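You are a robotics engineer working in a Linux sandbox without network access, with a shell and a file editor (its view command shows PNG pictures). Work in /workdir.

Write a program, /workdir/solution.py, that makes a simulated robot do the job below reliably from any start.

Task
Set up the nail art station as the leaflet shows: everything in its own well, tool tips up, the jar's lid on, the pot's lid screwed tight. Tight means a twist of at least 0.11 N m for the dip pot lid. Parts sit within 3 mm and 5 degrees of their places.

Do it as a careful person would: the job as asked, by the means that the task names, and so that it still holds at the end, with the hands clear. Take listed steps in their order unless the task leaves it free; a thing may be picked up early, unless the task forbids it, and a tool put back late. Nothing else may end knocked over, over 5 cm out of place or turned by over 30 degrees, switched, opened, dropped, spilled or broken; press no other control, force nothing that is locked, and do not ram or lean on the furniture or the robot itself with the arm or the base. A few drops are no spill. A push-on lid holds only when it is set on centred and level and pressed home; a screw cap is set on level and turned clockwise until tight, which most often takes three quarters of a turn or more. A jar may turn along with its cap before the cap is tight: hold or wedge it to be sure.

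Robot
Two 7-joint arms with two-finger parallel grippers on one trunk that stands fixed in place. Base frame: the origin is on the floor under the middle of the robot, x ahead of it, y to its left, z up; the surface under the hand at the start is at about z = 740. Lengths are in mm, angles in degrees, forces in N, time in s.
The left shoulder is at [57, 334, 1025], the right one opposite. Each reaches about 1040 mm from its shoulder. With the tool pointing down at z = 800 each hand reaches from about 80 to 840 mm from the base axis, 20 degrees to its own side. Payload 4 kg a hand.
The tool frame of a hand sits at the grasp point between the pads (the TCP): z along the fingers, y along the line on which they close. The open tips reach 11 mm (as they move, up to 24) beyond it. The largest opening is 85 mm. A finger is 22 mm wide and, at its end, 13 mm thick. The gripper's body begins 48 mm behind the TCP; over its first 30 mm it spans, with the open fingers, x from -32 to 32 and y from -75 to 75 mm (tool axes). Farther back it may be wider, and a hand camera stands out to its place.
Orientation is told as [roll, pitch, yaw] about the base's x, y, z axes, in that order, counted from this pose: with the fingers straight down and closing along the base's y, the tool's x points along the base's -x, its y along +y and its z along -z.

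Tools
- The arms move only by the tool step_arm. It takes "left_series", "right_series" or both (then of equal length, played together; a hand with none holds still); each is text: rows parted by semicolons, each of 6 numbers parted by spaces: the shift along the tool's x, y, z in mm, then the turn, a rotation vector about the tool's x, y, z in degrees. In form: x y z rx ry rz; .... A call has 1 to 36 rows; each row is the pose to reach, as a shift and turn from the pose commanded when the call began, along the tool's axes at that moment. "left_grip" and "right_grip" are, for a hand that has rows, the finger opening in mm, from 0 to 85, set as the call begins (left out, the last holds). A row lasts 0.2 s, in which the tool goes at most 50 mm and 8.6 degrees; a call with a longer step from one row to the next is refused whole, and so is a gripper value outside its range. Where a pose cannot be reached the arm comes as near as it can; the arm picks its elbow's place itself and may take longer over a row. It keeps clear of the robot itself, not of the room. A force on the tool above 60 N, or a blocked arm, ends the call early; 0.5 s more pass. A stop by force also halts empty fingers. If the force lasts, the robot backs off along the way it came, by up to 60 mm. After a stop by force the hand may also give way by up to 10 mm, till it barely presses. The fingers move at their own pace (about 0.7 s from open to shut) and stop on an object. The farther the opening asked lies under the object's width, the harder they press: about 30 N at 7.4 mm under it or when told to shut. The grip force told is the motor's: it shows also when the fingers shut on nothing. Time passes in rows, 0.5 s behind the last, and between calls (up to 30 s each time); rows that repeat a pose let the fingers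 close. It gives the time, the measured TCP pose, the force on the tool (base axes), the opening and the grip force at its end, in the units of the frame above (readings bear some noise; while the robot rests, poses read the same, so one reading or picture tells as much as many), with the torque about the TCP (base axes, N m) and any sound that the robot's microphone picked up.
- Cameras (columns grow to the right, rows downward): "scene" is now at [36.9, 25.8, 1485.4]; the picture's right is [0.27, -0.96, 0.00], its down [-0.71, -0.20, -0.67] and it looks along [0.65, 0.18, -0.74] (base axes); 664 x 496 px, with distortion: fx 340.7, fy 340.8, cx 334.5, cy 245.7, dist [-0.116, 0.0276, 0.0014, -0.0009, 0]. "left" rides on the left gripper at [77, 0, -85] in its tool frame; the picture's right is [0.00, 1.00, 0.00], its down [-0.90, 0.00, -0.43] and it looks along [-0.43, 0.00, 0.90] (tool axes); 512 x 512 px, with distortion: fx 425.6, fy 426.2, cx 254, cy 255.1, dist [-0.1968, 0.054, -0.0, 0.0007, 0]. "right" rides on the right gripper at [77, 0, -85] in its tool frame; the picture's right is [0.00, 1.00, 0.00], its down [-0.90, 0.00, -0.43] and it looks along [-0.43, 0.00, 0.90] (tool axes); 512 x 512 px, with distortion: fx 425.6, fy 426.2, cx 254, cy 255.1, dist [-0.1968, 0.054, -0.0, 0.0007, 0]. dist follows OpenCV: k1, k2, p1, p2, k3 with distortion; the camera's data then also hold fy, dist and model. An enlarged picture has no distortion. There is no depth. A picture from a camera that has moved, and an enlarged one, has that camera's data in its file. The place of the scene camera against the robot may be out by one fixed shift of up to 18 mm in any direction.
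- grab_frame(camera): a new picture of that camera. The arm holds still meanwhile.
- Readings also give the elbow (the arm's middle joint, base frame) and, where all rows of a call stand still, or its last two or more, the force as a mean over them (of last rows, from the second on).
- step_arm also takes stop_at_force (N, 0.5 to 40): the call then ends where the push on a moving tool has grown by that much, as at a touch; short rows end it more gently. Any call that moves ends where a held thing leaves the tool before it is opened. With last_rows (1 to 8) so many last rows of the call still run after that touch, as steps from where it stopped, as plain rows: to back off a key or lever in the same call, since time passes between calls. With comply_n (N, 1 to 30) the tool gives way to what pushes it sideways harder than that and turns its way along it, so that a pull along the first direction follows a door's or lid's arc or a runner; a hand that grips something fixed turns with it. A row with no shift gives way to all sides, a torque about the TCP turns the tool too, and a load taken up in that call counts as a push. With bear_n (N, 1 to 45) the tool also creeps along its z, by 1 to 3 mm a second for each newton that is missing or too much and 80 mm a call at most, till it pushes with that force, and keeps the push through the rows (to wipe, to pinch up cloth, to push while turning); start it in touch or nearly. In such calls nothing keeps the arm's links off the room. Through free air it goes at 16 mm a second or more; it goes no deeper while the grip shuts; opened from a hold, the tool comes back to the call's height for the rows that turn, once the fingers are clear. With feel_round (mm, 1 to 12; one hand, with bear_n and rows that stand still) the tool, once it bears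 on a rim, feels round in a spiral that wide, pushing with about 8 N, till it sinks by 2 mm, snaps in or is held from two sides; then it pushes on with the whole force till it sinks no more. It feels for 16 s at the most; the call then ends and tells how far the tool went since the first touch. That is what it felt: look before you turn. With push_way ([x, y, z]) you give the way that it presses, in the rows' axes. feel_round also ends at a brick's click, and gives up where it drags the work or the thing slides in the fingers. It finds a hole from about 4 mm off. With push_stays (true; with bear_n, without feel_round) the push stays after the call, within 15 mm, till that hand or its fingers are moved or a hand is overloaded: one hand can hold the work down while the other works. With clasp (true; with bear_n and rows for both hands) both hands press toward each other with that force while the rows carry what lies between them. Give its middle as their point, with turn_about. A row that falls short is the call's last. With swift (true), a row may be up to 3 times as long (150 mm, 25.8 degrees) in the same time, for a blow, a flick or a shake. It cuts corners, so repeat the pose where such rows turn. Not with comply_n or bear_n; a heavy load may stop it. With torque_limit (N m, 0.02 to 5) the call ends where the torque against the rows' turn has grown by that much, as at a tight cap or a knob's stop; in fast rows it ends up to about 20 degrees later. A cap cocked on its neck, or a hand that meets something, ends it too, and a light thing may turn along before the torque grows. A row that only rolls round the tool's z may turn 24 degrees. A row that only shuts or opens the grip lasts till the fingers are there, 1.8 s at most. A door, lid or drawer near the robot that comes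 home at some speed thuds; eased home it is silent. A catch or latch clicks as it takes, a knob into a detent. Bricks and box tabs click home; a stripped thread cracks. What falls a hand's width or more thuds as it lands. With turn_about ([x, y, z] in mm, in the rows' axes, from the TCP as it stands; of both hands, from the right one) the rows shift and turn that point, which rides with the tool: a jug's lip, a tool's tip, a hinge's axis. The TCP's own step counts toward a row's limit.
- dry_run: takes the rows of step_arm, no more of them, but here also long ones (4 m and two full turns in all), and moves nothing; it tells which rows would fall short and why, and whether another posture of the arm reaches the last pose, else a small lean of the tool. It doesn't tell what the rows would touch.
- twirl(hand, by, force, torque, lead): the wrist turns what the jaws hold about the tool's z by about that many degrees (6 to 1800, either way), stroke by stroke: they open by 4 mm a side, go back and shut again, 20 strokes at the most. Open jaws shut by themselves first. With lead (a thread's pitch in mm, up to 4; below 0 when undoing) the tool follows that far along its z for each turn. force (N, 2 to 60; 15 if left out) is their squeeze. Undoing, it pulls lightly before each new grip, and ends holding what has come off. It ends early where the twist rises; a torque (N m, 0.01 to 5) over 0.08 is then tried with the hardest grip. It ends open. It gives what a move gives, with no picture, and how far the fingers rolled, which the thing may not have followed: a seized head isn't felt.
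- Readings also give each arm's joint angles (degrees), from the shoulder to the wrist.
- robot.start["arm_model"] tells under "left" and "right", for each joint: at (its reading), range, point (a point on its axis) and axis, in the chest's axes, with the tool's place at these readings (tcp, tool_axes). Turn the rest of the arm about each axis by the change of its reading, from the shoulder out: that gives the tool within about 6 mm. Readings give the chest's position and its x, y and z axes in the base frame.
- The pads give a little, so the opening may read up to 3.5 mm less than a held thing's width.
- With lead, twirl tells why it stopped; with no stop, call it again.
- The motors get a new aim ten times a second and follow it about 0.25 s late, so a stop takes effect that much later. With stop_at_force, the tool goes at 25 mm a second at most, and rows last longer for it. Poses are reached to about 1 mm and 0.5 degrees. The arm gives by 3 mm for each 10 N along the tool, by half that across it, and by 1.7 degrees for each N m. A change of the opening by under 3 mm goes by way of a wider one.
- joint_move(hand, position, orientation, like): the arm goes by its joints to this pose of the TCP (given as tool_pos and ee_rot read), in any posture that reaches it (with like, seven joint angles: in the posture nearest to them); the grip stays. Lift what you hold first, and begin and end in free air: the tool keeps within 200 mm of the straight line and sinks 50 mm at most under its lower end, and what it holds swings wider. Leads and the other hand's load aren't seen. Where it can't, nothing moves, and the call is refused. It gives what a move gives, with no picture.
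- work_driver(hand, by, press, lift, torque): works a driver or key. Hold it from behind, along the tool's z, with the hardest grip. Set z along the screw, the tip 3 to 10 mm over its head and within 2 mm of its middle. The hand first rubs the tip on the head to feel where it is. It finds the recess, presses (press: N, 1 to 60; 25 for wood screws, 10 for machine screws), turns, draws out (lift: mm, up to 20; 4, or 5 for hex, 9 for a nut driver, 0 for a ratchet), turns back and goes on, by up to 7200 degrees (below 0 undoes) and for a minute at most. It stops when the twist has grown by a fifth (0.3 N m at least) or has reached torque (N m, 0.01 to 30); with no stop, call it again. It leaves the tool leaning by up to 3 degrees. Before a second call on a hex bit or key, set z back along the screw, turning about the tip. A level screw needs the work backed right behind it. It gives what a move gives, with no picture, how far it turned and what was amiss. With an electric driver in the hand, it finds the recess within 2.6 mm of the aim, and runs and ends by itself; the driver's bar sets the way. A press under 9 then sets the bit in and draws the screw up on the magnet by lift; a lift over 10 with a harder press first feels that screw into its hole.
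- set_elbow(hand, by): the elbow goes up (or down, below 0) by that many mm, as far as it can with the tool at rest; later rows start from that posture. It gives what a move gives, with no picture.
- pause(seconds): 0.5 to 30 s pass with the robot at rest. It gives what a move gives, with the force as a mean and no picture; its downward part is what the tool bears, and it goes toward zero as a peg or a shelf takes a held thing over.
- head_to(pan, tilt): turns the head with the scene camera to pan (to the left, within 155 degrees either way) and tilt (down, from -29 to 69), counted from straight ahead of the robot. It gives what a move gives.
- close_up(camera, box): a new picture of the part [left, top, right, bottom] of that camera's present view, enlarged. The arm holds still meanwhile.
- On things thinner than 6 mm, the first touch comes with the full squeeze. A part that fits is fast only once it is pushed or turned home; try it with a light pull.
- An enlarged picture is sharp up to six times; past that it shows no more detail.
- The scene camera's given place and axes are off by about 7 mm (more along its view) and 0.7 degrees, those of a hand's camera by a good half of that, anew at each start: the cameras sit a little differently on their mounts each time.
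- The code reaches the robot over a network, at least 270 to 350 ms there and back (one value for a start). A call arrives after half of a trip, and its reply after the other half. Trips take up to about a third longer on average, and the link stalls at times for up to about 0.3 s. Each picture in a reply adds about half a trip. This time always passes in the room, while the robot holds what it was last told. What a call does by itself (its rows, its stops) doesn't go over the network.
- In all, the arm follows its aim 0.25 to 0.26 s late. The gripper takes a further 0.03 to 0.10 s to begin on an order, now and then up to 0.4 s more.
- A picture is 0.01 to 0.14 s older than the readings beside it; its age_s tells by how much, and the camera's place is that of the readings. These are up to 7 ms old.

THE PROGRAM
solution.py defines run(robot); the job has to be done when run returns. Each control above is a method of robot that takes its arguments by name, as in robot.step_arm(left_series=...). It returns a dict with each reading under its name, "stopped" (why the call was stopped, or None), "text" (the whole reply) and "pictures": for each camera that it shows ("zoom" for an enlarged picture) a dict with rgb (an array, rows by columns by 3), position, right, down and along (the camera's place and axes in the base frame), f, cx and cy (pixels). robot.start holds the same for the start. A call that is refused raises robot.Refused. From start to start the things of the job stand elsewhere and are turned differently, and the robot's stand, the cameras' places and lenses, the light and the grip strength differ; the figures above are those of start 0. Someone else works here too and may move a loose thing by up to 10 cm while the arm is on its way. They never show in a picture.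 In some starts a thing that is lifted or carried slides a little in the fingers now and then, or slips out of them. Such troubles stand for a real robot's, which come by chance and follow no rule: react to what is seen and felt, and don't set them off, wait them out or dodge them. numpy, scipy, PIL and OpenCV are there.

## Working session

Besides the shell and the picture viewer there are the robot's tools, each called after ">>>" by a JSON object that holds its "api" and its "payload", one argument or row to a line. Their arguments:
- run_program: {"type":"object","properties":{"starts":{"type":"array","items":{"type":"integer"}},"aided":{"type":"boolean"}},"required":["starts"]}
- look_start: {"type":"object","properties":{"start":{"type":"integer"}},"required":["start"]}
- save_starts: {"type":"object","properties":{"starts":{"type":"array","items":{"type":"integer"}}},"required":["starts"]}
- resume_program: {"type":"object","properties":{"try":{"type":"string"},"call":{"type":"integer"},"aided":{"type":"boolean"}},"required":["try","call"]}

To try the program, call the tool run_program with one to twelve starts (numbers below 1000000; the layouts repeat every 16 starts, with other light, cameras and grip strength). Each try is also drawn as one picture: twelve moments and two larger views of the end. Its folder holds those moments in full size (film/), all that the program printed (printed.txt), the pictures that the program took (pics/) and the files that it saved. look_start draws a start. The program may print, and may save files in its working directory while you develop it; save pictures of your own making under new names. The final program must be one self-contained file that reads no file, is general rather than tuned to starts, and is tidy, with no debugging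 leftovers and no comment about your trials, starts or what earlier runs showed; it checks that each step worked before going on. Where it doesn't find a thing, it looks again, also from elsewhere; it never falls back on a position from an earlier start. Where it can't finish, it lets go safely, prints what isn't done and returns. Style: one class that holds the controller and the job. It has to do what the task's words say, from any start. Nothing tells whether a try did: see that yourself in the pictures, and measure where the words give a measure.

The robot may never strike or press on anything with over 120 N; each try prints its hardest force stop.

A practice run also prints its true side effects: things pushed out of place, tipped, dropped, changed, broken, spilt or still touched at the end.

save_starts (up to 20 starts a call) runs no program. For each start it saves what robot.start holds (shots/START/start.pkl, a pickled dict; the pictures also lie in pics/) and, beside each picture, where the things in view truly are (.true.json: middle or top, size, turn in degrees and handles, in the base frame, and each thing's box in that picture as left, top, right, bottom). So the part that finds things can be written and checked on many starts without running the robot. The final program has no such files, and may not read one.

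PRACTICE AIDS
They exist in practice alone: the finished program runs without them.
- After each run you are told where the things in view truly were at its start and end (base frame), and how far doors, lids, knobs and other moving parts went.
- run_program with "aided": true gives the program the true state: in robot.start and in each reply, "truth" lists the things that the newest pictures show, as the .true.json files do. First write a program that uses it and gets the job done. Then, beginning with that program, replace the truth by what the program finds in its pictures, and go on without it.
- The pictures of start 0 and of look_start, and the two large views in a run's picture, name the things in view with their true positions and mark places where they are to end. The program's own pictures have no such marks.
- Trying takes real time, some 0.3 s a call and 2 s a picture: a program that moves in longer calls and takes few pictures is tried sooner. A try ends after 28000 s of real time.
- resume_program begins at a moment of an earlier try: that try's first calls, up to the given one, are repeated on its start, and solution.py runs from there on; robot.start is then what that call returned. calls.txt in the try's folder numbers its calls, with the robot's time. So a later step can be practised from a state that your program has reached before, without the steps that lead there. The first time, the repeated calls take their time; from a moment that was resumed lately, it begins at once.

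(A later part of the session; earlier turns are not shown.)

>>> {"api": "run_program", "payload": {
  "starts": [24,40,4,6,9,11],
  "aided": true
}}

```text
start 24: the program ran to its end; ended at 367 s after 158 calls; force stops 0; side effects: none; picture: runs/023_start24/film.png
truly, at the start (base frame, mm): desk organiser middle [517.0, 100.0, 757.0], turned 0.0 degrees; amber polish bottle middle [383.0, -105.0, 778.0], turned 163.0 degrees; ivory polish bottle middle [567.0, -58.0, 778.0], turned 36.0 degrees; jade polish bottle middle [652.0, -161.0, 778.0], turned -123.0 degrees; cocoa polish bottle middle [505.0, -233.0, 778.0], turned 92.0 degrees; mixing saucer middle [486.0, -158.0, 749.0], turned 24.0 degrees; dip pot middle [682.0, 277.0, 772.0], turned 38.0 degrees; wipes jar middle [852.0, 305.0, 769.0], turned 9.0 degrees; wipes jar lid middle [582.0, 403.0, 755.0], turned 10.0 degrees; marbling tool middle [429.0, 305.0, 758.0], turned -85.0 degrees; striping brush middle [436.0, 266.0, 758.0], turned -85.0 degrees; flat brush middle [423.0, 345.0, 758.0], turned -85.0 degrees; dip pot lid middle [612.0, -258.0, 747.0], turned 119.0 degrees; brush rest middle [417.0, 304.0, 749.0], turned -85.0 degrees; teal mailer right inner wall middle [493.0, 504.0, 741.0], turned to -0.0 degrees (shut 90.0, open 0.0); teal mailer right wall top middle [493.0, 535.0, 741.0], turned to -0.0 degrees (shut 90.0, open 0.0)
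truly, at the end (base frame, mm): desk organiser middle [517.0, 100.0, 757.0], turned 0.0 degrees; amber polish bottle middle [382.0, -104.0, 778.0], turned 164.0 degrees; ivory polish bottle middle [570.0, -57.0, 778.0], turned 34.0 degrees; jade polish bottle middle [652.0, -161.0, 778.0], turned -123.0 degrees; cocoa polish bottle middle [505.0, -233.0, 778.0], turned 92.0 degrees; mixing saucer middle [486.0, -158.0, 749.0], turned 24.0 degrees; dip pot middle [682.0, 277.0, 772.0], turned 38.0 degrees; wipes jar middle [852.0, 305.0, 769.0], turned 9.0 degrees; wipes jar lid middle [582.0, 403.0, 755.0], turned 10.0 degrees; marbling tool middle [429.0, 305.0, 758.0], turned -85.0 degrees; striping brush middle [436.0, 266.0, 758.0], turned -85.0 degrees; flat brush middle [637.0, 145.0, 811.0], turned 0.0 degrees; dip pot lid middle [612.0, -258.0, 747.0], turned 119.0 degrees; wrist rest middle [433.0, -520.0, 757.0], turned -92.0 degrees; teal mailer right outer wall middle [493.0, 565.0, 741.0], turned to -0.0 degrees (shut 90.0, open 0.0); teal mailer right front ear middle [415.0, 574.0, 741.0], turned to -0.0 degrees (shut 90.0, open 0.0)
truly, parts that move: teal mailer right inner wall turns from 90 (shut) to 0 (open) degrees: -0 at the start, -0 to -0 on the way, -0 at the end; teal mailer right wall top turns from 90 (shut) to 0 (open) degrees: -0 at the start, -0 to -0 on the way, -0 at the end; teal mailer right outer wall turns from 90 (shut) to 0 (open) degrees: -0 at the start, -0 to -0 on the way, -0 at the end; teal mailer right front ear turns from 90 (shut) to 0 (open) degrees: -0 at the start, -0 to -0 on the way, -0 at the end
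64 flat brush the fingers did not close on it properly
92 flat brush the fingers did not close on it properly
108 flat brush it was moved
The station is set up.

start 40: the program ran to its end; ended at 238 s after 93 calls; force stops 0; side effects: none; picture: runs/023_start40/film.png
truly, at the start (base frame, mm): desk organiser middle [517.0, 100.0, 757.0], turned 0.0 degrees; amber polish bottle middle [383.0, -104.0, 778.0], turned 163.0 degrees; ivory polish bottle middle [567.0, -58.0, 778.0], turned 36.0 degrees; jade polish bottle middle [652.0, -161.0, 778.0], turned -123.0 degrees; cocoa polish bottle middle [505.0, -233.0, 778.0], turned 92.0 degrees; mixing saucer middle [486.0, -158.0, 749.0], turned 24.0 degrees; dip pot middle [682.0, 277.0, 772.0], turned 38.0 degrees; wipes jar middle [852.0, 305.0, 769.0], turned 9.0 degrees; wipes jar lid middle [582.0, 403.0, 755.0], turned 10.0 degrees; marbling tool middle [429.0, 305.0, 758.0], turned -85.0 degrees; striping brush middle [435.0, 266.0, 758.0], turned -85.0 degrees; flat brush middle [423.0, 345.0, 758.0], turned -85.0 degrees; dip pot lid middle [612.0, -258.0, 747.0], turned 119.0 degrees; brush rest middle [417.0, 304.0, 749.0], turned -85.0 degrees; teal mailer right inner wall middle [493.0, 505.0, 741.0], turned to -0.0 degrees (shut 90.0, open 0.0); teal mailer right wall top middle [493.0, 535.0, 741.0], turned to -0.0 degrees (shut 90.0, open 0.0)
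truly, at the end (base frame, mm): desk organiser middle [517.0, 100.0, 757.0], turned 0.0 degrees; amber polish bottle middle [383.0, -104.0, 778.0], turned 163.0 degrees; ivory polish bottle middle [567.0, -58.0, 778.0], turned 36.0 degrees; jade polish bottle middle [652.0, -161.0, 778.0], turned -123.0 degrees; cocoa polish bottle middle [505.0, -233.0, 778.0], turned 92.0 degrees; mixing saucer middle [486.0, -158.0, 749.0], turned 24.0 degrees; dip pot middle [682.0, 277.0, 772.0], turned 38.0 degrees; wipes jar middle [852.0, 305.0, 769.0], turned 9.0 degrees; wipes jar lid middle [582.0, 403.0, 755.0], turned 10.0 degrees; marbling tool middle [429.0, 305.0, 758.0], turned -85.0 degrees; striping brush middle [435.0, 266.0, 758.0], turned -85.0 degrees; flat brush middle [636.0, 145.0, 811.0], turned 0.0 degrees; dip pot lid middle [612.0, -258.0, 747.0], turned 119.0 degrees; wrist rest middle [433.0, -520.0, 757.0], turned -92.0 degrees; teal mailer right outer wall middle [493.0, 566.0, 741.0], turned to -0.0 degrees (shut 90.0, open 0.0); teal mailer right wall top middle [493.0, 535.0, 741.0], turned to -0.0 degrees (shut 90.0, open 0.0)
truly, parts that move: teal mailer right inner wall turns from 90 (shut) to 0 (open) degrees: -0 at the start, -0 to -0 on the way, -0 at the end; teal mailer right wall top turns from 90 (shut) to 0 (open) degrees: -0 at the start, -0 to -0 on the way, -0 at the end; teal mailer right outer wall turns from 90 (shut) to 0 (open) degrees: -0 at the start, -0 to -0 on the way, -0 at the end; teal mailer right front ear turns from 90 (shut) to 0 (open) degrees: -0 at the start, -0 to -0 on the way, -0 at the end
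The station is set up.

start 4: the program ran to its end; ended at 216 s after 76 calls; force stops 0; side effects: none; picture: runs/023_start4/film.png
truly, at the start (base frame, mm): desk organiser middle [443.0, 171.0, 757.0], turned -91.0 degrees; amber polish bottle middle [534.0, -34.0, 778.0], turned -23.0 degrees; ivory polish bottle middle [591.0, 233.0, 778.0], turned -29.0 degrees; jade polish bottle middle [490.0, -189.0, 778.0], turned 67.0 degrees; cocoa polish bottle middle [361.0, -179.0, 778.0], turned 176.0 degrees; mixing saucer middle [574.0, -146.0, 749.0], turned 36.0 degrees; dip pot middle [547.0, 513.0, 772.0], turned 9.0 degrees; wipes jar middle [697.0, 423.0, 769.0], turned 165.0 degrees; wipes jar lid middle [591.0, 45.0, 755.0], turned 27.0 degrees; marbling tool middle [505.0, 407.0, 758.0], turned -73.0 degrees; striping brush middle [520.0, 369.0, 758.0], turned -73.0 degrees; flat brush middle [492.0, 445.0, 758.0], turned -73.0 degrees; dip pot lid middle [611.0, 166.0, 747.0], turned 162.0 degrees; brush rest middle [494.0, 403.0, 749.0], turned -73.0 degrees; teal mailer right inner wall middle [443.0, 605.0, 741.0], turned to -0.0 degrees (shut 90.0, open 0.0); teal mailer right wall top middle [443.0, 635.0, 741.0], turned to -0.0 degrees (shut 90.0, open 0.0)
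truly, at the end (base frame, mm): desk organiser middle [443.0, 171.0, 757.0], turned -91.0 degrees; amber polish bottle middle [534.0, -34.0, 778.0], turned -23.0 degrees; ivory polish bottle middle [591.0, 233.0, 778.0], turned -29.0 degrees; jade polish bottle middle [490.0, -189.0, 778.0], turned 67.0 degrees; cocoa polish bottle middle [361.0, -179.0, 778.0], turned 176.0 degrees; mixing saucer middle [574.0, -146.0, 749.0], turned 36.0 degrees; dip pot middle [547.0, 513.0, 772.0], turned 9.0 degrees; wipes jar middle [697.0, 423.0, 769.0], turned 165.0 degrees; wipes jar lid middle [591.0, 45.0, 755.0], turned 27.0 degrees; marbling tool middle [505.0, 407.0, 758.0], turned -73.0 degrees; striping brush middle [520.0, 369.0, 758.0], turned -73.0 degrees; flat brush middle [485.0, 49.0, 811.0], turned -93.0 degrees; dip pot lid middle [611.0, 166.0, 747.0], turned 162.0 degrees; dust collector case middle [433.0, -670.0, 780.0], turned -90.0 degrees; teal mailer right inner wall middle [443.0, 605.0, 741.0], turned to -0.0 degrees (shut 90.0, open 0.0); teal mailer right wall top middle [443.0, 635.0, 741.0], turned to -0.0 degrees (shut 90.0, open 0.0)
truly, parts that move: teal mailer right inner wall turns from 90 (shut) to 0 (open) degrees: -0 at the start, -0 to -0 on the way, -0 at the end; teal mailer right wall top turns from 90 (shut) to 0 (open) degrees: -0 at the start, -0 to -0 on the way, -0 at the end; teal mailer right outer wall turns from 90 (shut) to 0 (open) degrees: -0 at the start, -0 to -0 on the way, -0 at the end
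The station is set up.

start 6: the program ran to its end; ended at 804 s after 357 calls; force stops 0; side effects: none; picture: runs/023_start6/film.png
truly, at the start (base frame, mm): desk organiser middle [498.0, 90.0, 757.0], turned -90.0 degrees; amber polish bottle middle [373.0, 14.0, 778.0], turned 39.0 degrees; ivory polish bottle middle [668.0, -253.0, 778.0], turned -107.0 degrees; jade polish bottle middle [659.0, -21.0, 778.0], turned -57.0 degrees; cocoa polish bottle middle [714.0, 40.0, 778.0], turned -97.0 degrees; mixing saucer middle [678.0, -145.0, 749.0], turned -104.0 degrees; dip pot middle [709.0, 231.0, 772.0], turned -23.0 degrees; wipes jar middle [676.0, 404.0, 769.0], turned 134.0 degrees; wipes jar lid middle [672.0, 119.0, 755.0], turned 22.0 degrees; marbling tool middle [503.0, 392.0, 758.0], turned -99.0 degrees; striping brush middle [500.0, 352.0, 758.0], turned -99.0 degrees; flat brush middle [508.0, 431.0, 758.0], turned -99.0 degrees; dip pot lid middle [509.0, -211.0, 747.0], turned 158.0 degrees; brush rest middle [492.0, 394.0, 749.0], turned -99.0 degrees; teal mailer right inner wall middle [493.0, 554.0, 741.0], turned to -0.0 degrees (shut 90.0, open 0.0); pleated filter middle [548.0, -415.0, 750.0], turned -94.0 degrees
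truly, at the end (base frame, mm): desk organiser middle [498.0, 90.0, 757.0], turned -90.0 degrees; amber polish bottle middle [373.0, 14.0, 778.0], turned 39.0 degrees; ivory polish bottle middle [668.0, -253.0, 778.0], turned -107.0 degrees; jade polish bottle middle [659.0, -21.0, 778.0], turned -57.0 degrees; cocoa polish bottle middle [714.0, 40.0, 778.0], turned -97.0 degrees; mixing saucer middle [678.0, -145.0, 749.0], turned -104.0 degrees; dip pot middle [709.0, 231.0, 772.0], turned -23.0 degrees; wipes jar middle [676.0, 404.0, 769.0], turned 134.0 degrees; wipes jar lid middle [672.0, 119.0, 755.0], turned 22.0 degrees; marbling tool middle [503.0, 392.0, 758.0], turned -99.0 degrees; striping brush middle [500.0, 352.0, 758.0], turned -99.0 degrees; flat brush middle [543.0, -30.0, 811.0], turned 2.0 degrees; dip pot lid middle [509.0, -211.0, 747.0], turned 158.0 degrees; wrist rest middle [433.0, -470.0, 757.0], turned -92.0 degrees; teal mailer right inner wall middle [493.0, 554.0, 741.0], turned to -0.0 degrees (shut 90.0, open 0.0); teal mailer right wall top middle [493.0, 585.0, 741.0], turned to -0.0 degrees (shut 90.0, open 0.0)
truly, parts that move: teal mailer right inner wall turns from 90 (shut) to 0 (open) degrees: -0 at the start, -0 to -0 on the way, -0 at the end; teal mailer right wall top turns from 90 (shut) to 0 (open) degrees: -0 at the start, -0 to -0 on the way, -0 at the end; teal mailer right outer wall turns from 90 (shut) to 0 (open) degrees: -0 at the start, -0 to -0 on the way, -0 at the end
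68 flat brush the flat brush does not sit in its place
165 flat brush it did not go in
214 flat brush it is not where it was
315 flat brush it did not go in
Not done: flat brush.

start 9: the program ran to its end; ended at 225 s after 85 calls; force stops 0; side effects: none; picture: runs/023_start9/film.png
truly, at the start (base frame, mm): desk organiser middle [427.0, 93.0, 757.0], turned -98.0 degrees; amber polish bottle middle [498.0, -157.0, 778.0], turned -90.0 degrees; ivory polish bottle middle [551.0, -111.0, 778.0], turned 106.0 degrees; jade polish bottle middle [469.0, -256.0, 778.0], turned 32.0 degrees; cocoa polish bottle middle [347.0, -115.0, 778.0], turned -94.0 degrees; mixing saucer middle [698.0, -156.0, 749.0], turned -52.0 degrees; dip pot middle [677.0, 276.0, 772.0], turned 91.0 degrees; wipes jar middle [570.0, 481.0, 769.0], turned 113.0 degrees; wipes jar lid middle [589.0, 194.0, 755.0], turned -52.0 degrees; marbling tool middle [489.0, 345.0, 758.0], turned -100.0 degrees; striping brush middle [485.0, 305.0, 758.0], turned -100.0 degrees; flat brush middle [494.0, 385.0, 758.0], turned -100.0 degrees; dip pot lid middle [582.0, 17.0, 747.0], turned -133.0 degrees; brush rest middle [477.0, 347.0, 749.0], turned -100.0 degrees; teal mailer right inner wall middle [443.0, 555.0, 741.0], turned to -0.0 degrees (shut 90.0, open 0.0); teal mailer right wall top middle [443.0, 585.0, 741.0], turned to -0.0 degrees (shut 90.0, open 0.0)
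truly, at the end (base frame, mm): desk organiser middle [427.0, 93.0, 757.0], turned -98.0 degrees; amber polish bottle middle [498.0, -157.0, 778.0], turned -90.0 degrees; ivory polish bottle middle [551.0, -111.0, 778.0], turned 106.0 degrees; jade polish bottle middle [469.0, -256.0, 778.0], turned 32.0 degrees; cocoa polish bottle middle [347.0, -115.0, 778.0], turned -94.0 degrees; mixing saucer middle [698.0, -156.0, 749.0], turned -52.0 degrees; dip pot middle [677.0, 276.0, 772.0], turned 91.0 degrees; wipes jar middle [570.0, 481.0, 769.0], turned 113.0 degrees; wipes jar lid middle [589.0, 194.0, 755.0], turned -52.0 degrees; marbling tool middle [489.0, 345.0, 758.0], turned -100.0 degrees; striping brush middle [485.0, 305.0, 758.0], turned -100.0 degrees; flat brush middle [455.0, -31.0, 811.0], turned -97.0 degrees; dip pot lid middle [582.0, 17.0, 747.0], turned -133.0 degrees; pleated filter middle [498.0, -530.0, 750.0], turned -85.0 degrees; teal mailer right inner wall middle [443.0, 555.0, 741.0], turned to -0.0 degrees (shut 90.0, open 0.0); teal mailer right wall top middle [443.0, 585.0, 741.0], turned to -0.0 degrees (shut 90.0, open 0.0)
truly, parts that move: teal mailer right inner wall turns from 90 (shut) to 0 (open) degrees: -0 at the start, -0 to -0 on the way, -0 at the end; teal mailer right wall top turns from 90 (shut) to 0 (open) degrees: -0 at the start, -0 to -0 on the way, -0 at the end; teal mailer right outer wall turns from 90 (shut) to 0 (open) degrees: -0 at the start, -0 to -0 on the way, -0 at the end
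The station is set up.

start 11: the program ran to its end; ended at 207 s after 76 calls; force stops 0; side effects: none; picture: runs/023_start11/film.png
truly, at the start (base frame, mm): desk organiser middle [488.0, -45.0, 757.0], turned -91.0 degrees; amber polish bottle middle [369.0, -193.0, 778.0], turned -173.0 degrees; ivory polish bottle middle [533.0, -431.0, 778.0], turned 168.0 degrees; jade polish bottle middle [421.0, -370.0, 778.0], turned 178.0 degrees; cocoa polish bottle middle [364.0, 15.0, 778.0], turned -90.0 degrees; mixing saucer middle [552.0, -309.0, 749.0], turned -48.0 degrees; dip pot middle [662.0, 151.0, 772.0], turned 51.0 degrees; wipes jar middle [616.0, 235.0, 769.0], turned 159.0 degrees; wipes jar lid middle [632.0, -204.0, 755.0], turned 127.0 degrees; marbling tool middle [473.0, 252.0, 758.0], turned -110.0 degrees; striping brush middle [462.0, 213.0, 758.0], turned -110.0 degrees; flat brush middle [485.0, 290.0, 758.0], turned -110.0 degrees; dip pot lid middle [464.0, -277.0, 747.0], turned 1.0 degrees; brush rest middle [462.0, 256.0, 749.0], turned -110.0 degrees; station leaflet middle [839.0, -69.0, 873.0], turned -88.0 degrees; teal mailer right inner wall middle [493.0, 405.0, 741.0], turned to -0.0 degrees (shut 90.0, open 0.0)
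truly, at the end (base frame, mm): desk organiser middle [488.0, -45.0, 757.0], turned -91.0 degrees; amber polish bottle middle [369.0, -193.0, 778.0], turned -173.0 degrees; ivory polish bottle middle [533.0, -431.0, 778.0], turned 168.0 degrees; jade polish bottle middle [421.0, -370.0, 778.0], turned 178.0 degrees; cocoa polish bottle middle [364.0, 15.0, 778.0], turned -90.0 degrees; mixing saucer middle [552.0, -309.0, 749.0], turned -48.0 degrees; dip pot middle [662.0, 151.0, 772.0], turned 51.0 degrees; wipes jar middle [616.0, 235.0, 769.0], turned 159.0 degrees; wipes jar lid middle [632.0, -204.0, 755.0], turned 127.0 degrees; marbling tool middle [473.0, 252.0, 758.0], turned -110.0 degrees; striping brush middle [462.0, 213.0, 758.0], turned -110.0 degrees; flat brush middle [531.0, -166.0, 811.0], turned -91.0 degrees; dip pot lid middle [464.0, -277.0, 747.0], turned 1.0 degrees; wrist rest middle [433.0, -620.0, 757.0], turned -92.0 degrees; teal mailer middle [493.0, 580.0, 741.0], turned -90.0 degrees; teal mailer front wall middle [414.0, 580.0, 741.0], turned to 0.0 degrees (shut 90.0, open 0.0)
truly, parts that move: teal mailer right inner wall turns from 90 (shut) to 0 (open) degrees: -0 at the start, -0 to -0 on the way, -0 at the end; teal mailer front wall turns from 90 (shut) to 0 (open) degrees: 0 at the start, 0 to 0 on the way, 0 at the end; teal mailer right front ear turns from 90 (shut) to 0 (open) degrees: -0 at the start, -0 to -0 on the way, -0 at the end; teal mailer right wall top turns from 90 (shut) to 0 (open) degrees: -0 at the start, -0 to -0 on the way, -0 at the end
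The station is set up.
```

```bash
cd /workdir/runs; for s in 24 40 4 6 9 11; do echo == $s; grep -E ' spin | spun ' 023_start$s/trace.txt | cut -c1-80; done; echo; grep -v '^   \.' 023_start6/trace.txt | awk '$1>27' | grep -v organiser | cut -c1-175 | head -70
```

```text
== 24
132 t314 r513 spun 15
144 t334 r543 spin -41.71 true -41.21
157 t360 r579 spin 0.01 true -0.11
== 40
69 t192 r365 spun -40
79 t208 r397 spin 39.30 true 39.22
92 t232 r433 spin 0.04 true 0.16
== 4
49 t158 r309 spun -40
61 t181 r346 spin 39.95 true 39.49
75 t209 r387 spin -0.92 true -1.51
== 6
45 t154 r320 spun -85
56 t172 r352 spin 85.08 true 84.21
193 t424 r679 spun 40
207 t447 r714 spin -44.57 true -44.24
342 t768 r1143 spun -15
354 t790 r1175 spin -88.53 true -88.13
== 9
50 t158 r321 spun 6
70 t191 r374 spin -6.36 true -5.80
84 t218 r413 spin 1.13 true 0.27
== 11
47 t150 r312 spun -6
62 t176 r357 spin 5.46 true 6.29
75 t201 r396 spin 1.58 true 0.32

30 t117 r270 sight flat brush 3.73 [443.5, 441.9, 758.2]@-9.1/90.0 err[0.1, 0.6, 0.2] true@-99.0/90
30 t117 r270 choose flat brush left [170.9, 0.0, 0.0] cost=25.03 lean=-90 back=0.00 more=20 direct=True
33 t122 r277 sight flat brush 0.97 [442.8, 442.6, 758.0]@-9.0/90.0 err[-0.5, 1.4, 0.0] true@-99.0/90
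36 t127 r283 closed flat brush 7.60 err[-0.6, 0.4, 0.0] true@-99.0/90
38 t134 r295 load flat brush [0.4, 0.2, -0.5] [-0.0, -0.2, -0.2] err[-0.3, 0.6, -0.4] true@180.0/45
42 t146 r309 closed flat brush 8.10 err[-0.4, 0.7, -0.6] true@180.0/45
45 t154 r320 spun -85
48 t158 r329 load flat brush [-0.1, 0.2, -0.3] [0.2, 0.1, -0.0] err[0.1, -0.3, 0.0] true@175.0/0
52 t169 r344 lower flat brush -0.79 [-0.2, -0.6]
55 t172 r349 in place flat brush True 0.85 [-0.2, -0.3] -0.32 err[0.3, -0.2, 0.3] true@174.0/0
56 t172 r352 spin 85.08 true 84.21
56 t172 r355 choose flat brush right [174.9, 0.0, 0.0] cost=4.07 lean=0 back=0.00 more=20 direct=True
58 t179 r362 find flat brush 0.62 0.83 [542.9, -30.2, 745.9]@-90.2 err[-0.1, -0.2, 0.4] true@174.0/0
58 t179 r364 find flat brush 0.62 0.83 [542.9, -30.2, 745.9]@-90.2 err[-0.1, -0.2, 0.4] true@174.0/0
58 t179 r364 sight flat brush 0.34 [542.9, -30.2, 745.8]@-5.1 err[-0.1, -0.2, 0.3] true@174.0/0
58 t179 r367 choose flat brush right [174.9, 0.0, 0.0] cost=4.07 lean=0 back=0.00 more=20 direct=True
61 t188 r377 sight flat brush 0.32 [542.6, -30.2, 745.8]@-5.1 err[-0.4, -0.2, 0.3] true@174.0/0
64 t195 r385 closed flat brush 7.90 err[-0.2, -0.0, -0.7] true@174.0/0
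68 t202 r397 in place flat brush False 0.57 [-0.3, -1.2] -0.01 err[-0.0, -0.6, 1.0] true@89.0/0
68 t202 r397 SETBACK flat brush the flat brush does not sit in its place @check<check<true_up
68 t202 r400 choose flat brush right [-150.2, 0.0, 0.0] cost=3.67 lean=0 back=0.00 more=20 direct=True
70 t210 r410 sight flat brush 5.01 [538.5, -32.8, 746.6]@-90.2/2.9 err[-1.5, -1.5, 1.0] true@89.0/0
70 t210 r414 choose flat brush right [-150.2, -2.9, -0.3] cost=3.61 lean=0 back=0.00 more=20 direct=True
73 t218 r421 sight flat brush 0.12 [538.6, -32.8, 746.6]@-90.2/2.9 err[-1.4, -1.5, 1.0] true@89.0/0
76 t224 r428 closed flat brush 8.40 err[-1.8, -1.0, 1.0] true@89.0/0
78 t228 r435 load flat brush [0.0, 0.6, -0.1] [-0.1, 0.0, 0.0] err[-2.1, -1.6, 0.7] true@89.0/3
82 t235 r444 lower flat brush 28.50 [-0.9, 0.6]
84 t239 r449 lower flat brush 28.50 [0.1, -0.5]
87 t243 r455 lower flat brush 28.60 [-0.3, -0.3]
89 t246 r460 load flat brush [0.1, -0.1, -0.0] [0.1, 0.0, 0.0] err[-1.2, -2.4, -0.3] true@89.0/3
94 t254 r471 lower flat brush 28.97 [0.2, 0.7]
99 t260 r478 lower flat brush 28.97 [-0.1, 0.5]
104 t267 r486 lower flat brush 28.87 [-0.9, 0.7]
109 t273 r493 lower flat brush 29.07 [0.7, 1.2]
114 t279 r500 lower flat brush 29.17 [0.7, 0.5]
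116 t282 r504 load flat brush [0.0, -0.2, -0.0] [0.1, -0.0, 0.0] err[-1.6, -1.9, 1.0] true@87.0/3
123 t293 r515 lower flat brush 28.48 [1.3, -0.8]
125 t296 r519 lower flat brush 28.68 [-0.3, 0.2]
127 t299 r523 lower flat brush 28.28 [0.2, 0.1]
129 t302 r528 lower flat brush 28.48 [0.3, -0.1]
134 t308 r535 lower flat brush 28.28 [0.0, 0.4]
136 t312 r539 lower flat brush 28.28 [0.0, -0.5]
141 t318 r545 lower flat brush 28.68 [0.3, 0.3]
146 t325 r553 lower flat brush 28.38 [-0.3, 0.3]
148 t328 r559 load flat brush [0.0, -0.0, -0.0] [0.0, 0.0, 0.0] err[-1.5, -1.8, 0.3] true@86.0/3
153 t336 r570 lower flat brush 28.65 [-0.2, -0.0]
155 t339 r574 lower flat brush 28.65 [-0.2, -0.4]
157 t342 r577 lower flat brush 28.76 [0.7, 0.5]
160 t346 r580 lower flat brush 28.55 [-0.2, 0.8]
165 t352 r588 lower flat brush 28.65 [0.0, -0.6]
165 t352 r588 SETBACK flat brush it did not go in @insert<put_away
174 t375 r616 find flat brush 0.57 0.52 [581.4, -163.2, 744.0]@-166.6/90.0 err[-0.4, 0.6, -0.0] true@-74.0/90
174 t375 r620 round flat brush [544.5, -30.1] True [580.9, -160.5, 746.3]@-163.8/91.2 err[-0.0, 0.3, 0.9] true@-74.0/90
174 t375 r620 choose flat brush right [-163.8, 1.2, -1.6] cost=80.43 lean=90 back=4.75 more=8 direct=True
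176 t387 r632 sight flat brush 0.84 [581.1, -161.3, 746.4]@-163.9/91.2 err[0.1, -0.4, 1.0] true@-74.0/90
176 t387 r633 choose flat brush right [-163.9, 1.2, -1.6] cost=79.66 lean=90 back=4.71 more=8 direct=True
179 t391 r639 sight flat brush 0.20 [581.0, -161.3, 746.6]@-164.1/91.2 err[-0.0, -0.3, 1.1] true@-74.0/90
182 t396 r645 closed flat brush 8.30 err[0.5, 0.1, 1.2] true@-74.0/90
184 t402 r654 load flat brush [0.4, 0.2, -0.4] [-0.0, -0.2, -0.1] err[0.2, -1.6, 1.4] true@173.0/44
190 t416 r669 closed flat brush 7.90 err[-1.0, -0.1, -0.2] true@176.0/44
193 t424 r679 spun 40
196 t428 r688 load flat brush [0.0, -0.1, -0.3] [-0.0, 0.2, -0.0] err[-0.2, -0.1, 0.8] true@-135.0/0
203 t444 r708 lower flat brush -0.18 [-0.3, -0.0]
206 t447 r712 in place flat brush True 0.82 [-0.1, -0.6] -0.15 err[-0.2, -0.4, 0.4] true@-134.0/0
207 t447 r714 spin -44.57 true -44.24
207 t447 r716 choose flat brush left [135.7, 0.0, 0.0] cost=4.05 lean=0 back=0.00 more=20 direct=True
209 t454 r723 find flat brush 0.40 0.71 [543.0, -29.4, 745.9]@-89.8 err[-0.0, 0.6, 0.4] true@-134.0/0
209 t454 r725 find flat brush 0.53 0.58 [359.3, -84.5, 758.0]@-90.0/90.0 err[-183.7, -120.0, -53.0] true@-134.0/0
209 t454 r725 sight flat brush 191.67 [359.3, -84.5, 758.0]@-90.0/90.0 err[-183.7, -120.0, -53.0] true@-134.0/0
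209 t454 r725 choose flat brush right [-90.0, 0.0, 0.0] cost=13.43 lean=90 back=0.00 more=20 direct=True
```

```bash
cd /workdir/runs; grep -v '^   \.' 023_start24/trace.txt | awk '$1>27' | grep -v organiser | cut -c1-175 | head -40; grep -E '^   \. (5[6-9]|6[0-7]) ' 023_start24/trace.txt | cut -c1-200
```

```text
31 t116 r254 sight flat brush 0.85 [358.0, 339.1, 758.1]@5.4/90.0 err[0.2, 0.2, 0.1] true@-85.0/90
31 t116 r255 choose flat brush left [-174.6, 0.0, 0.0] cost=25.26 lean=-90 back=0.00 more=20 direct=False
34 t120 r261 sight flat brush 0.72 [357.4, 339.1, 757.8]@5.5/90.0 err[-0.4, 0.5, -0.2] true@-85.0/90
37 t125 r267 closed flat brush 7.60 err[-1.6, 0.4, -0.2] true@-85.0/90
41 t136 r286 load flat brush [-0.1, -0.1, 0.2] [0.0, -0.0, -0.2] err[0.1, 1.6, 3.8] true@180.0/101
45 t142 r293 choose flat brush right [-90.0, -0.0, 0.0] cost=15.88 lean=90 back=5.60 more=20 direct=True
48 t152 r305 sight flat brush 106.64 [469.3, -82.4, 743.9]@89.7/90.0 err[-0.4, 26.1, -15.1] true@180.0/106
48 t152 r305 choose flat brush right [-90.3, -0.0, 0.0] cost=16.88 lean=-90 back=5.51 more=20 direct=True
51 t157 r312 sight flat brush 3.19 [468.6, -85.5, 744.0]@91.4/90.0 err[-3.0, 23.0, -15.0] true@180.0/106
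55 t163 r318 closed flat brush 7.60 err[-0.4, 21.6, -15.0] true@-178.0/106
57 t168 r326 load flat brush [-0.0, -0.6, -0.2] [0.0, -0.0, 0.7] err[0.6, 25.3, 5.2] true@-179.0/151
64 t182 r344 SETBACK flat brush the fingers did not close on it properly @close<close<hand_over<hand_over<put_away
71 t197 r367 load flat brush [-0.1, 0.6, 0.0] [0.0, -0.0, -1.0] err[17.2, 10.4, -21.8] true@119.0/62
75 t203 r376 choose flat brush right [-150.7, 0.0, -0.1] cost=15.24 lean=-90 back=5.62 more=20 direct=True
77 t205 r381 sight flat brush 100.13 [483.6, -51.8, 743.9]@-150.9/90.0 err[-10.6, -4.7, -36.1] true@117.0/54
77 t205 r381 choose flat brush right [-150.9, 0.0, -0.1] cost=8.53 lean=90 back=5.58 more=20 direct=True
81 t212 r389 sight flat brush 0.60 [483.3, -52.3, 744.0]@-150.3/90.0 err[-10.6, -5.8, -36.0] true@117.0/54
85 t217 r395 closed flat brush 7.10 err[-11.0, -6.0, -37.0] true@120.0/54
87 t224 r405 load flat brush [0.2, -0.9, -0.0] [-0.0, -0.1, -1.4] err[-1.2, 34.7, -16.3] true@0.0/9
92 t236 r420 SETBACK flat brush the fingers did not close on it properly @close<close<hand_over<hand_over<put_away
98 t250 r442 load flat brush [-0.0, 0.7, 26.0] [-0.0, -0.1, 0.6] err[-11.8, -1.1, -63.1] true@90.0/54
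103 t259 r451 choose flat brush right [-178.6, -0.0, -0.1] cost=9.40 lean=90 back=5.62 more=20 direct=True
105 t260 r454 sight flat brush 104.86 [449.4, -60.4, 743.8]@-1.1/90.0 err[33.9, -0.6, -0.2] true@89.0/90
105 t260 r455 choose flat brush right [178.9, -0.0, -0.1] cost=15.98 lean=-90 back=5.66 more=20 direct=True
108 t265 r460 sight flat brush 96.54 [545.9, -62.1, 744.4]@178.9/90.0 err[-0.6, 0.1, 0.4] true@89.0/90
108 t265 r460 SETBACK flat brush it was moved @pick<put_away
110 t269 r462 choose flat brush right [-1.1, 0.0, 0.1] cost=34.75 lean=-90 back=5.06 more=20 direct=True
112 t276 r468 sight flat brush 0.65 [546.4, -62.5, 744.5]@179.0/90.0 err[-0.1, -0.4, 0.5] true@89.0/90
112 t276 r469 choose flat brush right [-1.0, 0.0, 0.1] cost=30.12 lean=-90 back=5.01 more=20 direct=True
115 t280 r473 sight flat brush 0.51 [546.3, -62.6, 745.0]@178.9/90.0 err[-0.2, -0.4, 1.0] true@89.0/90
118 t285 r477 closed flat brush 8.60 err[0.3, -0.6, 1.0] true@89.0/90
120 t290 r485 load flat brush [0.1, -0.2, -0.5] [0.0, -0.3, -0.2] err[-0.6, -0.8, 1.2] true@-19.0/45
129 t306 r506 closed flat brush 8.80 err[-0.6, -0.7, -0.6] true@-19.0/45
132 t314 r513 spun 15
135 t319 r521 load flat brush [-0.5, -0.3, 0.1] [-0.0, -0.1, -0.0] err[-0.5, 0.8, 0.3] true@-41.0/0
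140 t330 r535 lower flat brush -0.69 [-0.2, -0.1]
143 t334 r540 in place flat brush True 0.76 [-0.5, 0.3] -0.24 err[-1.5, 0.9, 0.7] true@-41.0/0
144 t334 r543 spin -41.71 true -41.21
144 t334 r545 choose flat brush left [153.5, 0.0, 0.0] cost=1.78 lean=0 back=0.00 more=20 direct=True
146 t340 r551 find flat brush 0.54 0.82 [635.9, 146.0, 746.2]@0.2 err[-1.1, 1.0, 0.7] true@-41.0/0
   . 56 t168 step r n19  -> [450.5, -71.4, 965.8] [0.0, 45.0, -89.9] w7.6 F[0.6, 0.2, -1.3] M[-0.03, 0.0, -0.01] j[-25, 32, -44, 110, -36, 41, 104] 
   . 58 t173 step l n16 {'left_grip': 34.0} -> [453.9, 53.8, 1063.9] [44.8, -0.8, 179.6] w33.6 F[-0.2, -0.6, -0.6] M[0.0, -0.04, -0.01] j[-32, 28, -59, 99, -23, 52, -8] 
   . 59 t174 step l n1  -> [451.9, 54.3, 1059.5] [44.9, -0.3, 179.6] w33.6 F[0.5, -0.1, 0.6] M[0.0, 0.0, 0.01] j[-33, 28, -60, 100, -23, 50, -7] 
   . 60 t175 step l n2  -> [452.6, 25.3, 1031.0] [44.8, -0.4, 179.5] w33.6 F[0.9, 0.2, 0.6] M[0.0, 0.01, -0.04] j[-27, 31, -58, 102, -22, 44, -8] 
   . 61 t179 step l n13 {'stop_at_force': 5} -> [452.1, -16.6, 987.3] [45.4, -0.3, 179.7] w33.9 F[-0.2, 3.5, 0.6] M[-0.04, 0.02, 0.02] j[-18, 36, -55, 104, -22, 34, -8] 
   . 62 t180 step l n1  -> [451.9, -18.9, 986.0] [45.0, -1.0, 179.9] w33.9 F[0.2, 4.5, -0.3] M[-0.08, 0.0, 0.02] j[-17, 36, -54, 104, -22, 34, -10] 
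   . 63 t181 step l n1  -> [451.0, -19.0, 986.5] [44.5, -0.6, 179.6] w33.9 F[1.4, 4.5, -0.5] M[-0.05, 0.02, 0.02] j[-17, 35, -54, 104, -21, 34, -10] 
   . 64 t182 step l n1 {'left_grip': 0.0} -> [449.7, -22.7, 991.3] [44.9, 0.0, 179.6] w0.1 F[-0.4, -0.2, 7.1] M[-0.12, -0.04, -0.03] j[-17, 35, -54, 104, -22, 34, -10] 
   . 65 t183 step l n1 {'left_grip': 12.1} -> [449.6, -21.8, 987.4] [44.4, 0.0, 179.6] w12.0 F[-0.3, 0.5, -0.1] M[-0.02, 0.01, 0.01] j[-17, 35, -54, 104, -21, 33, -10] 
   . 66 t185 step l n4  -> [449.8, 47.7, 1058.4] [44.4, 0.1, 179.7] w12.0 F[-0.4, -0.3, 0.2] M[0.0, 0.0, -0.01] j[-31, 27, -58, 100, -24, 50, -7] 
   . 67 t190 step l n16  -> [464.6, 560.2, 1018.2] [0.3, -0.4, 179.9] w12.0 F[0.1, -0.2, 0.7] M[0.0, 0.01, 0.01] j[-54, 28, -39, 81, 17, 77, 15] 
```

```bash
cd /workdir/dev; cat show.py; python3 show.py 023_start6:68,209 023_start24:41,48; grep -v '^   \.' ../runs/023_start6/trace.txt | awk '$1>209' | grep -v -E 'organiser|lower' | cut -c1-175 | head -40
```

```text
# show.py run n,n,... [name ...]: pictures with model outlines
exec(open('/workdir/dev/v.py').read())
ims=[]
for arg in sys.argv[1:]:
    run,ns=arg.split(':'); ns=[int(n) for n in ns.split(',')]
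    for s in snaps(run):
        if s['n'] in ns:
            st,vs=restore(run,s)
            for v in vs:
                im=load_pic(v.path)['rgb'].copy()
                if st.organiser is not None:
                    draw(im,v,ORGANISER,st.organiser,(0,255,255),st.blockers('organiser'))
                    for n,p in st.places.items(): draw(im,v,PARTS[n],p,(0,255,0),st.blockers(n))
                    for h,(n,*_) in st.held.items(): draw(im,v,PARTS[n],st.load(h),(255,255,0),st.blockers(n))
                cv2.putText(im,'%s:%d'%(run,s['n']),(3,14),0,0.5,(255,255,0),1); c=np.zeros((512,max(512,im.shape[1]),3),np.uint8); c[:im.shape[0],:im.shape[1]]=im[:512]; ims.append(c)
W=max(i.shape[1] for i in ims); ims=[np.pad(i,((0,0),(0,W-i.shape[1]),(0,0))) for i in ims]
k=3 if len(ims)!=4 else 2
while len(ims)%k and len(ims)>k: ims.append(0*ims[0])
Image.fromarray(np.vstack([np.hstack(ims[i:i+k]) for i in range(0,len(ims),k)])).save('/tmp/a.png')
214 t469 r741 find flat brush 0.12 0.13 [365.1, -88.0, 744.0]@179.2/90.0 err[-243.4, -57.1, -67.0] true@-134.0/0
214 t469 r742 find flat brush 0.28 0.39 [344.2, -285.4, 744.0]@89.7/90.0 err[-198.5, -189.9, -67.0] true@-134.0/0
214 t469 r742 SETBACK flat brush it is not where it was @sight<sight<pick<true_up
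222 t491 r765 find flat brush 0.16 0.29 [223.6, -177.8, 758.0]@-90.0/90.0 err[-319.5, -213.3, -53.0] true@-134.0/0
222 t491 r790 round flat brush [359.3, -134.5] False None [[543.0, -30.0, 811.0], 0]
227 t524 r823 find jar 0.65 0.86 [676.7, 402.5, 740.0]@-0.0 err[0.7, -1.5, -0.0] true@134.0/0
227 t524 r825 find pot 0.70 0.91 [710.4, 230.2, 740.0]@67.7 err[1.4, -0.8, -0.0] true@-23.0/0
227 t524 r826 find pot lid 0.87 0.94 [508.5, -211.7, 740.0]@0.0 err[-0.5, -0.7, -0.0] true@158.0/0
227 t524 r828 find amber 0.73 0.77 [373.2, 15.0, 740.0]@-0.0 err[0.2, 1.0, -0.0] true@39.0/0
227 t524 r830 find jade 0.86 0.92 [659.1, -21.6, 740.0]@31.5 err[0.1, -0.6, -0.0] true@-57.0/0
227 t524 r833 find cocoa 0.90 0.94 [714.1, 38.6, 740.0]@-0.0 err[0.1, -1.4, -0.0] true@-97.0/0
227 t524 r836 find flat brush 0.71 0.80 [542.3, -29.7, 745.9]@-89.8 err[-0.7, 0.3, 0.4] true@-134.0/0
227 t524 r839 find striping brush 0.74 0.75 [432.2, 362.8, 758.0]@-9.5/90.0 err[1.3, -0.8, -0.0] true@-99.0/90
227 t524 r843 find marbling tool 0.68 0.72 [440.0, 403.7, 758.0]@-12.0/90.0 err[2.6, -2.2, -0.0] true@-99.0/90
227 t524 r848 find ivory 0.87 0.82 [667.1, -254.0, 740.0]@-18.3 err[-0.9, -1.0, -0.0] true@-107.0/0
227 t524 r852 find saucer 0.87 0.79 [678.2, -145.5, 740.0]@-0.0 err[0.2, -0.5, -0.0] true@-104.0/0
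227 t524 r856 find jar lid 0.77 0.83 [672.0, 117.4, 740.0]@0.0 err[-0.0, -1.6, -0.0] true@22.0/0
227 t524 r857 choose flat brush right [-149.8, 0.0, 0.0] cost=4.51 lean=0 back=0.00 more=20 direct=True
229 t561 r883 sight flat brush 4.06 [538.8, -31.7, 746.0]@-89.7/2.8 err[-1.3, -0.3, 0.4] true@-134.0/0
229 t561 r885 choose flat brush right [-149.8, -2.8, -0.2] cost=3.52 lean=0 back=0.00 more=20 direct=True
232 t567 r891 sight flat brush 1.16 [538.2, -32.8, 746.0]@-89.7/2.8 err[-1.9, -1.3, 0.4] true@-134.0/0
235 t574 r898 closed flat brush 8.40 err[-1.8, -1.3, 0.4] true@-134.0/0
237 t577 r903 load flat brush [-0.0, 0.4, -0.1] [0.1, 0.0, -0.0] err[-2.2, -1.7, -0.7] true@-135.0/3
246 t592 r924 load flat brush [-0.0, 0.0, -0.0] [-0.0, 0.0, 0.0] err[-2.0, -1.8, 0.7] true@-135.0/3
268 t626 r967 load flat brush [0.1, 0.0, 0.0] [-0.0, 0.0, 0.0] err[-2.2, -1.4, -0.5] true@-136.0/3
298 t670 r1025 load flat brush [0.1, 0.0, 0.0] [-0.0, 0.0, 0.0] err[-2.4, -1.7, 0.6] true@-138.0/3
315 t697 r1059 SETBACK flat brush it did not go in @insert<put_away
317 t699 r1064 SOUND heard thud
324 t720 r1089 find flat brush 0.61 0.66 [590.6, -161.6, 744.0]@-166.3/90.0 err[-5.1, -1.2, -0.0] true@104.0/90
324 t720 r1093 round flat brush [544.8, -29.0] True [595.4, -160.0, 745.3]@-166.0/90.7 err[-0.2, 0.1, 0.5] true@104.0/90
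324 t720 r1093 choose flat brush right [-166.0, 0.7, -1.5] cost=19.59 lean=90 back=5.24 more=20 direct=True
326 t732 r1103 sight flat brush 1.32 [596.3, -160.9, 745.2]@-166.1/90.7 err[0.7, -0.6, 0.4] true@104.0/90
326 t732 r1104 choose flat brush right [-166.1, 0.7, -1.5] cost=18.89 lean=90 back=5.28 more=20 direct=True
329 t736 r1110 sight flat brush 1.04 [595.6, -160.3, 745.6]@-166.1/90.7 err[-0.0, -0.0, 0.8] true@104.0/90
332 t742 r1115 closed flat brush 8.10 err[0.3, 0.3, 0.8] true@104.0/90
334 t748 r1122 load flat brush [0.1, 0.3, -0.1] [-0.0, -0.1, 0.1] err[-0.6, -0.5, 0.6] true@70.0/44
339 t761 r1135 closed flat brush 8.30 err[-0.9, -0.3, 0.0] true@71.0/45
342 t768 r1143 spun -15
345 t774 r1152 load flat brush [-0.1, -0.5, -0.2] [0.2, 0.1, 0.0] err[-0.2, 0.3, -0.6] true@1.0/0
353 t790 r1172 in place flat brush True 0.62 [1.4, 2.0] 0.17 err[0.8, 1.2, 0.8] true@2.0/0
```

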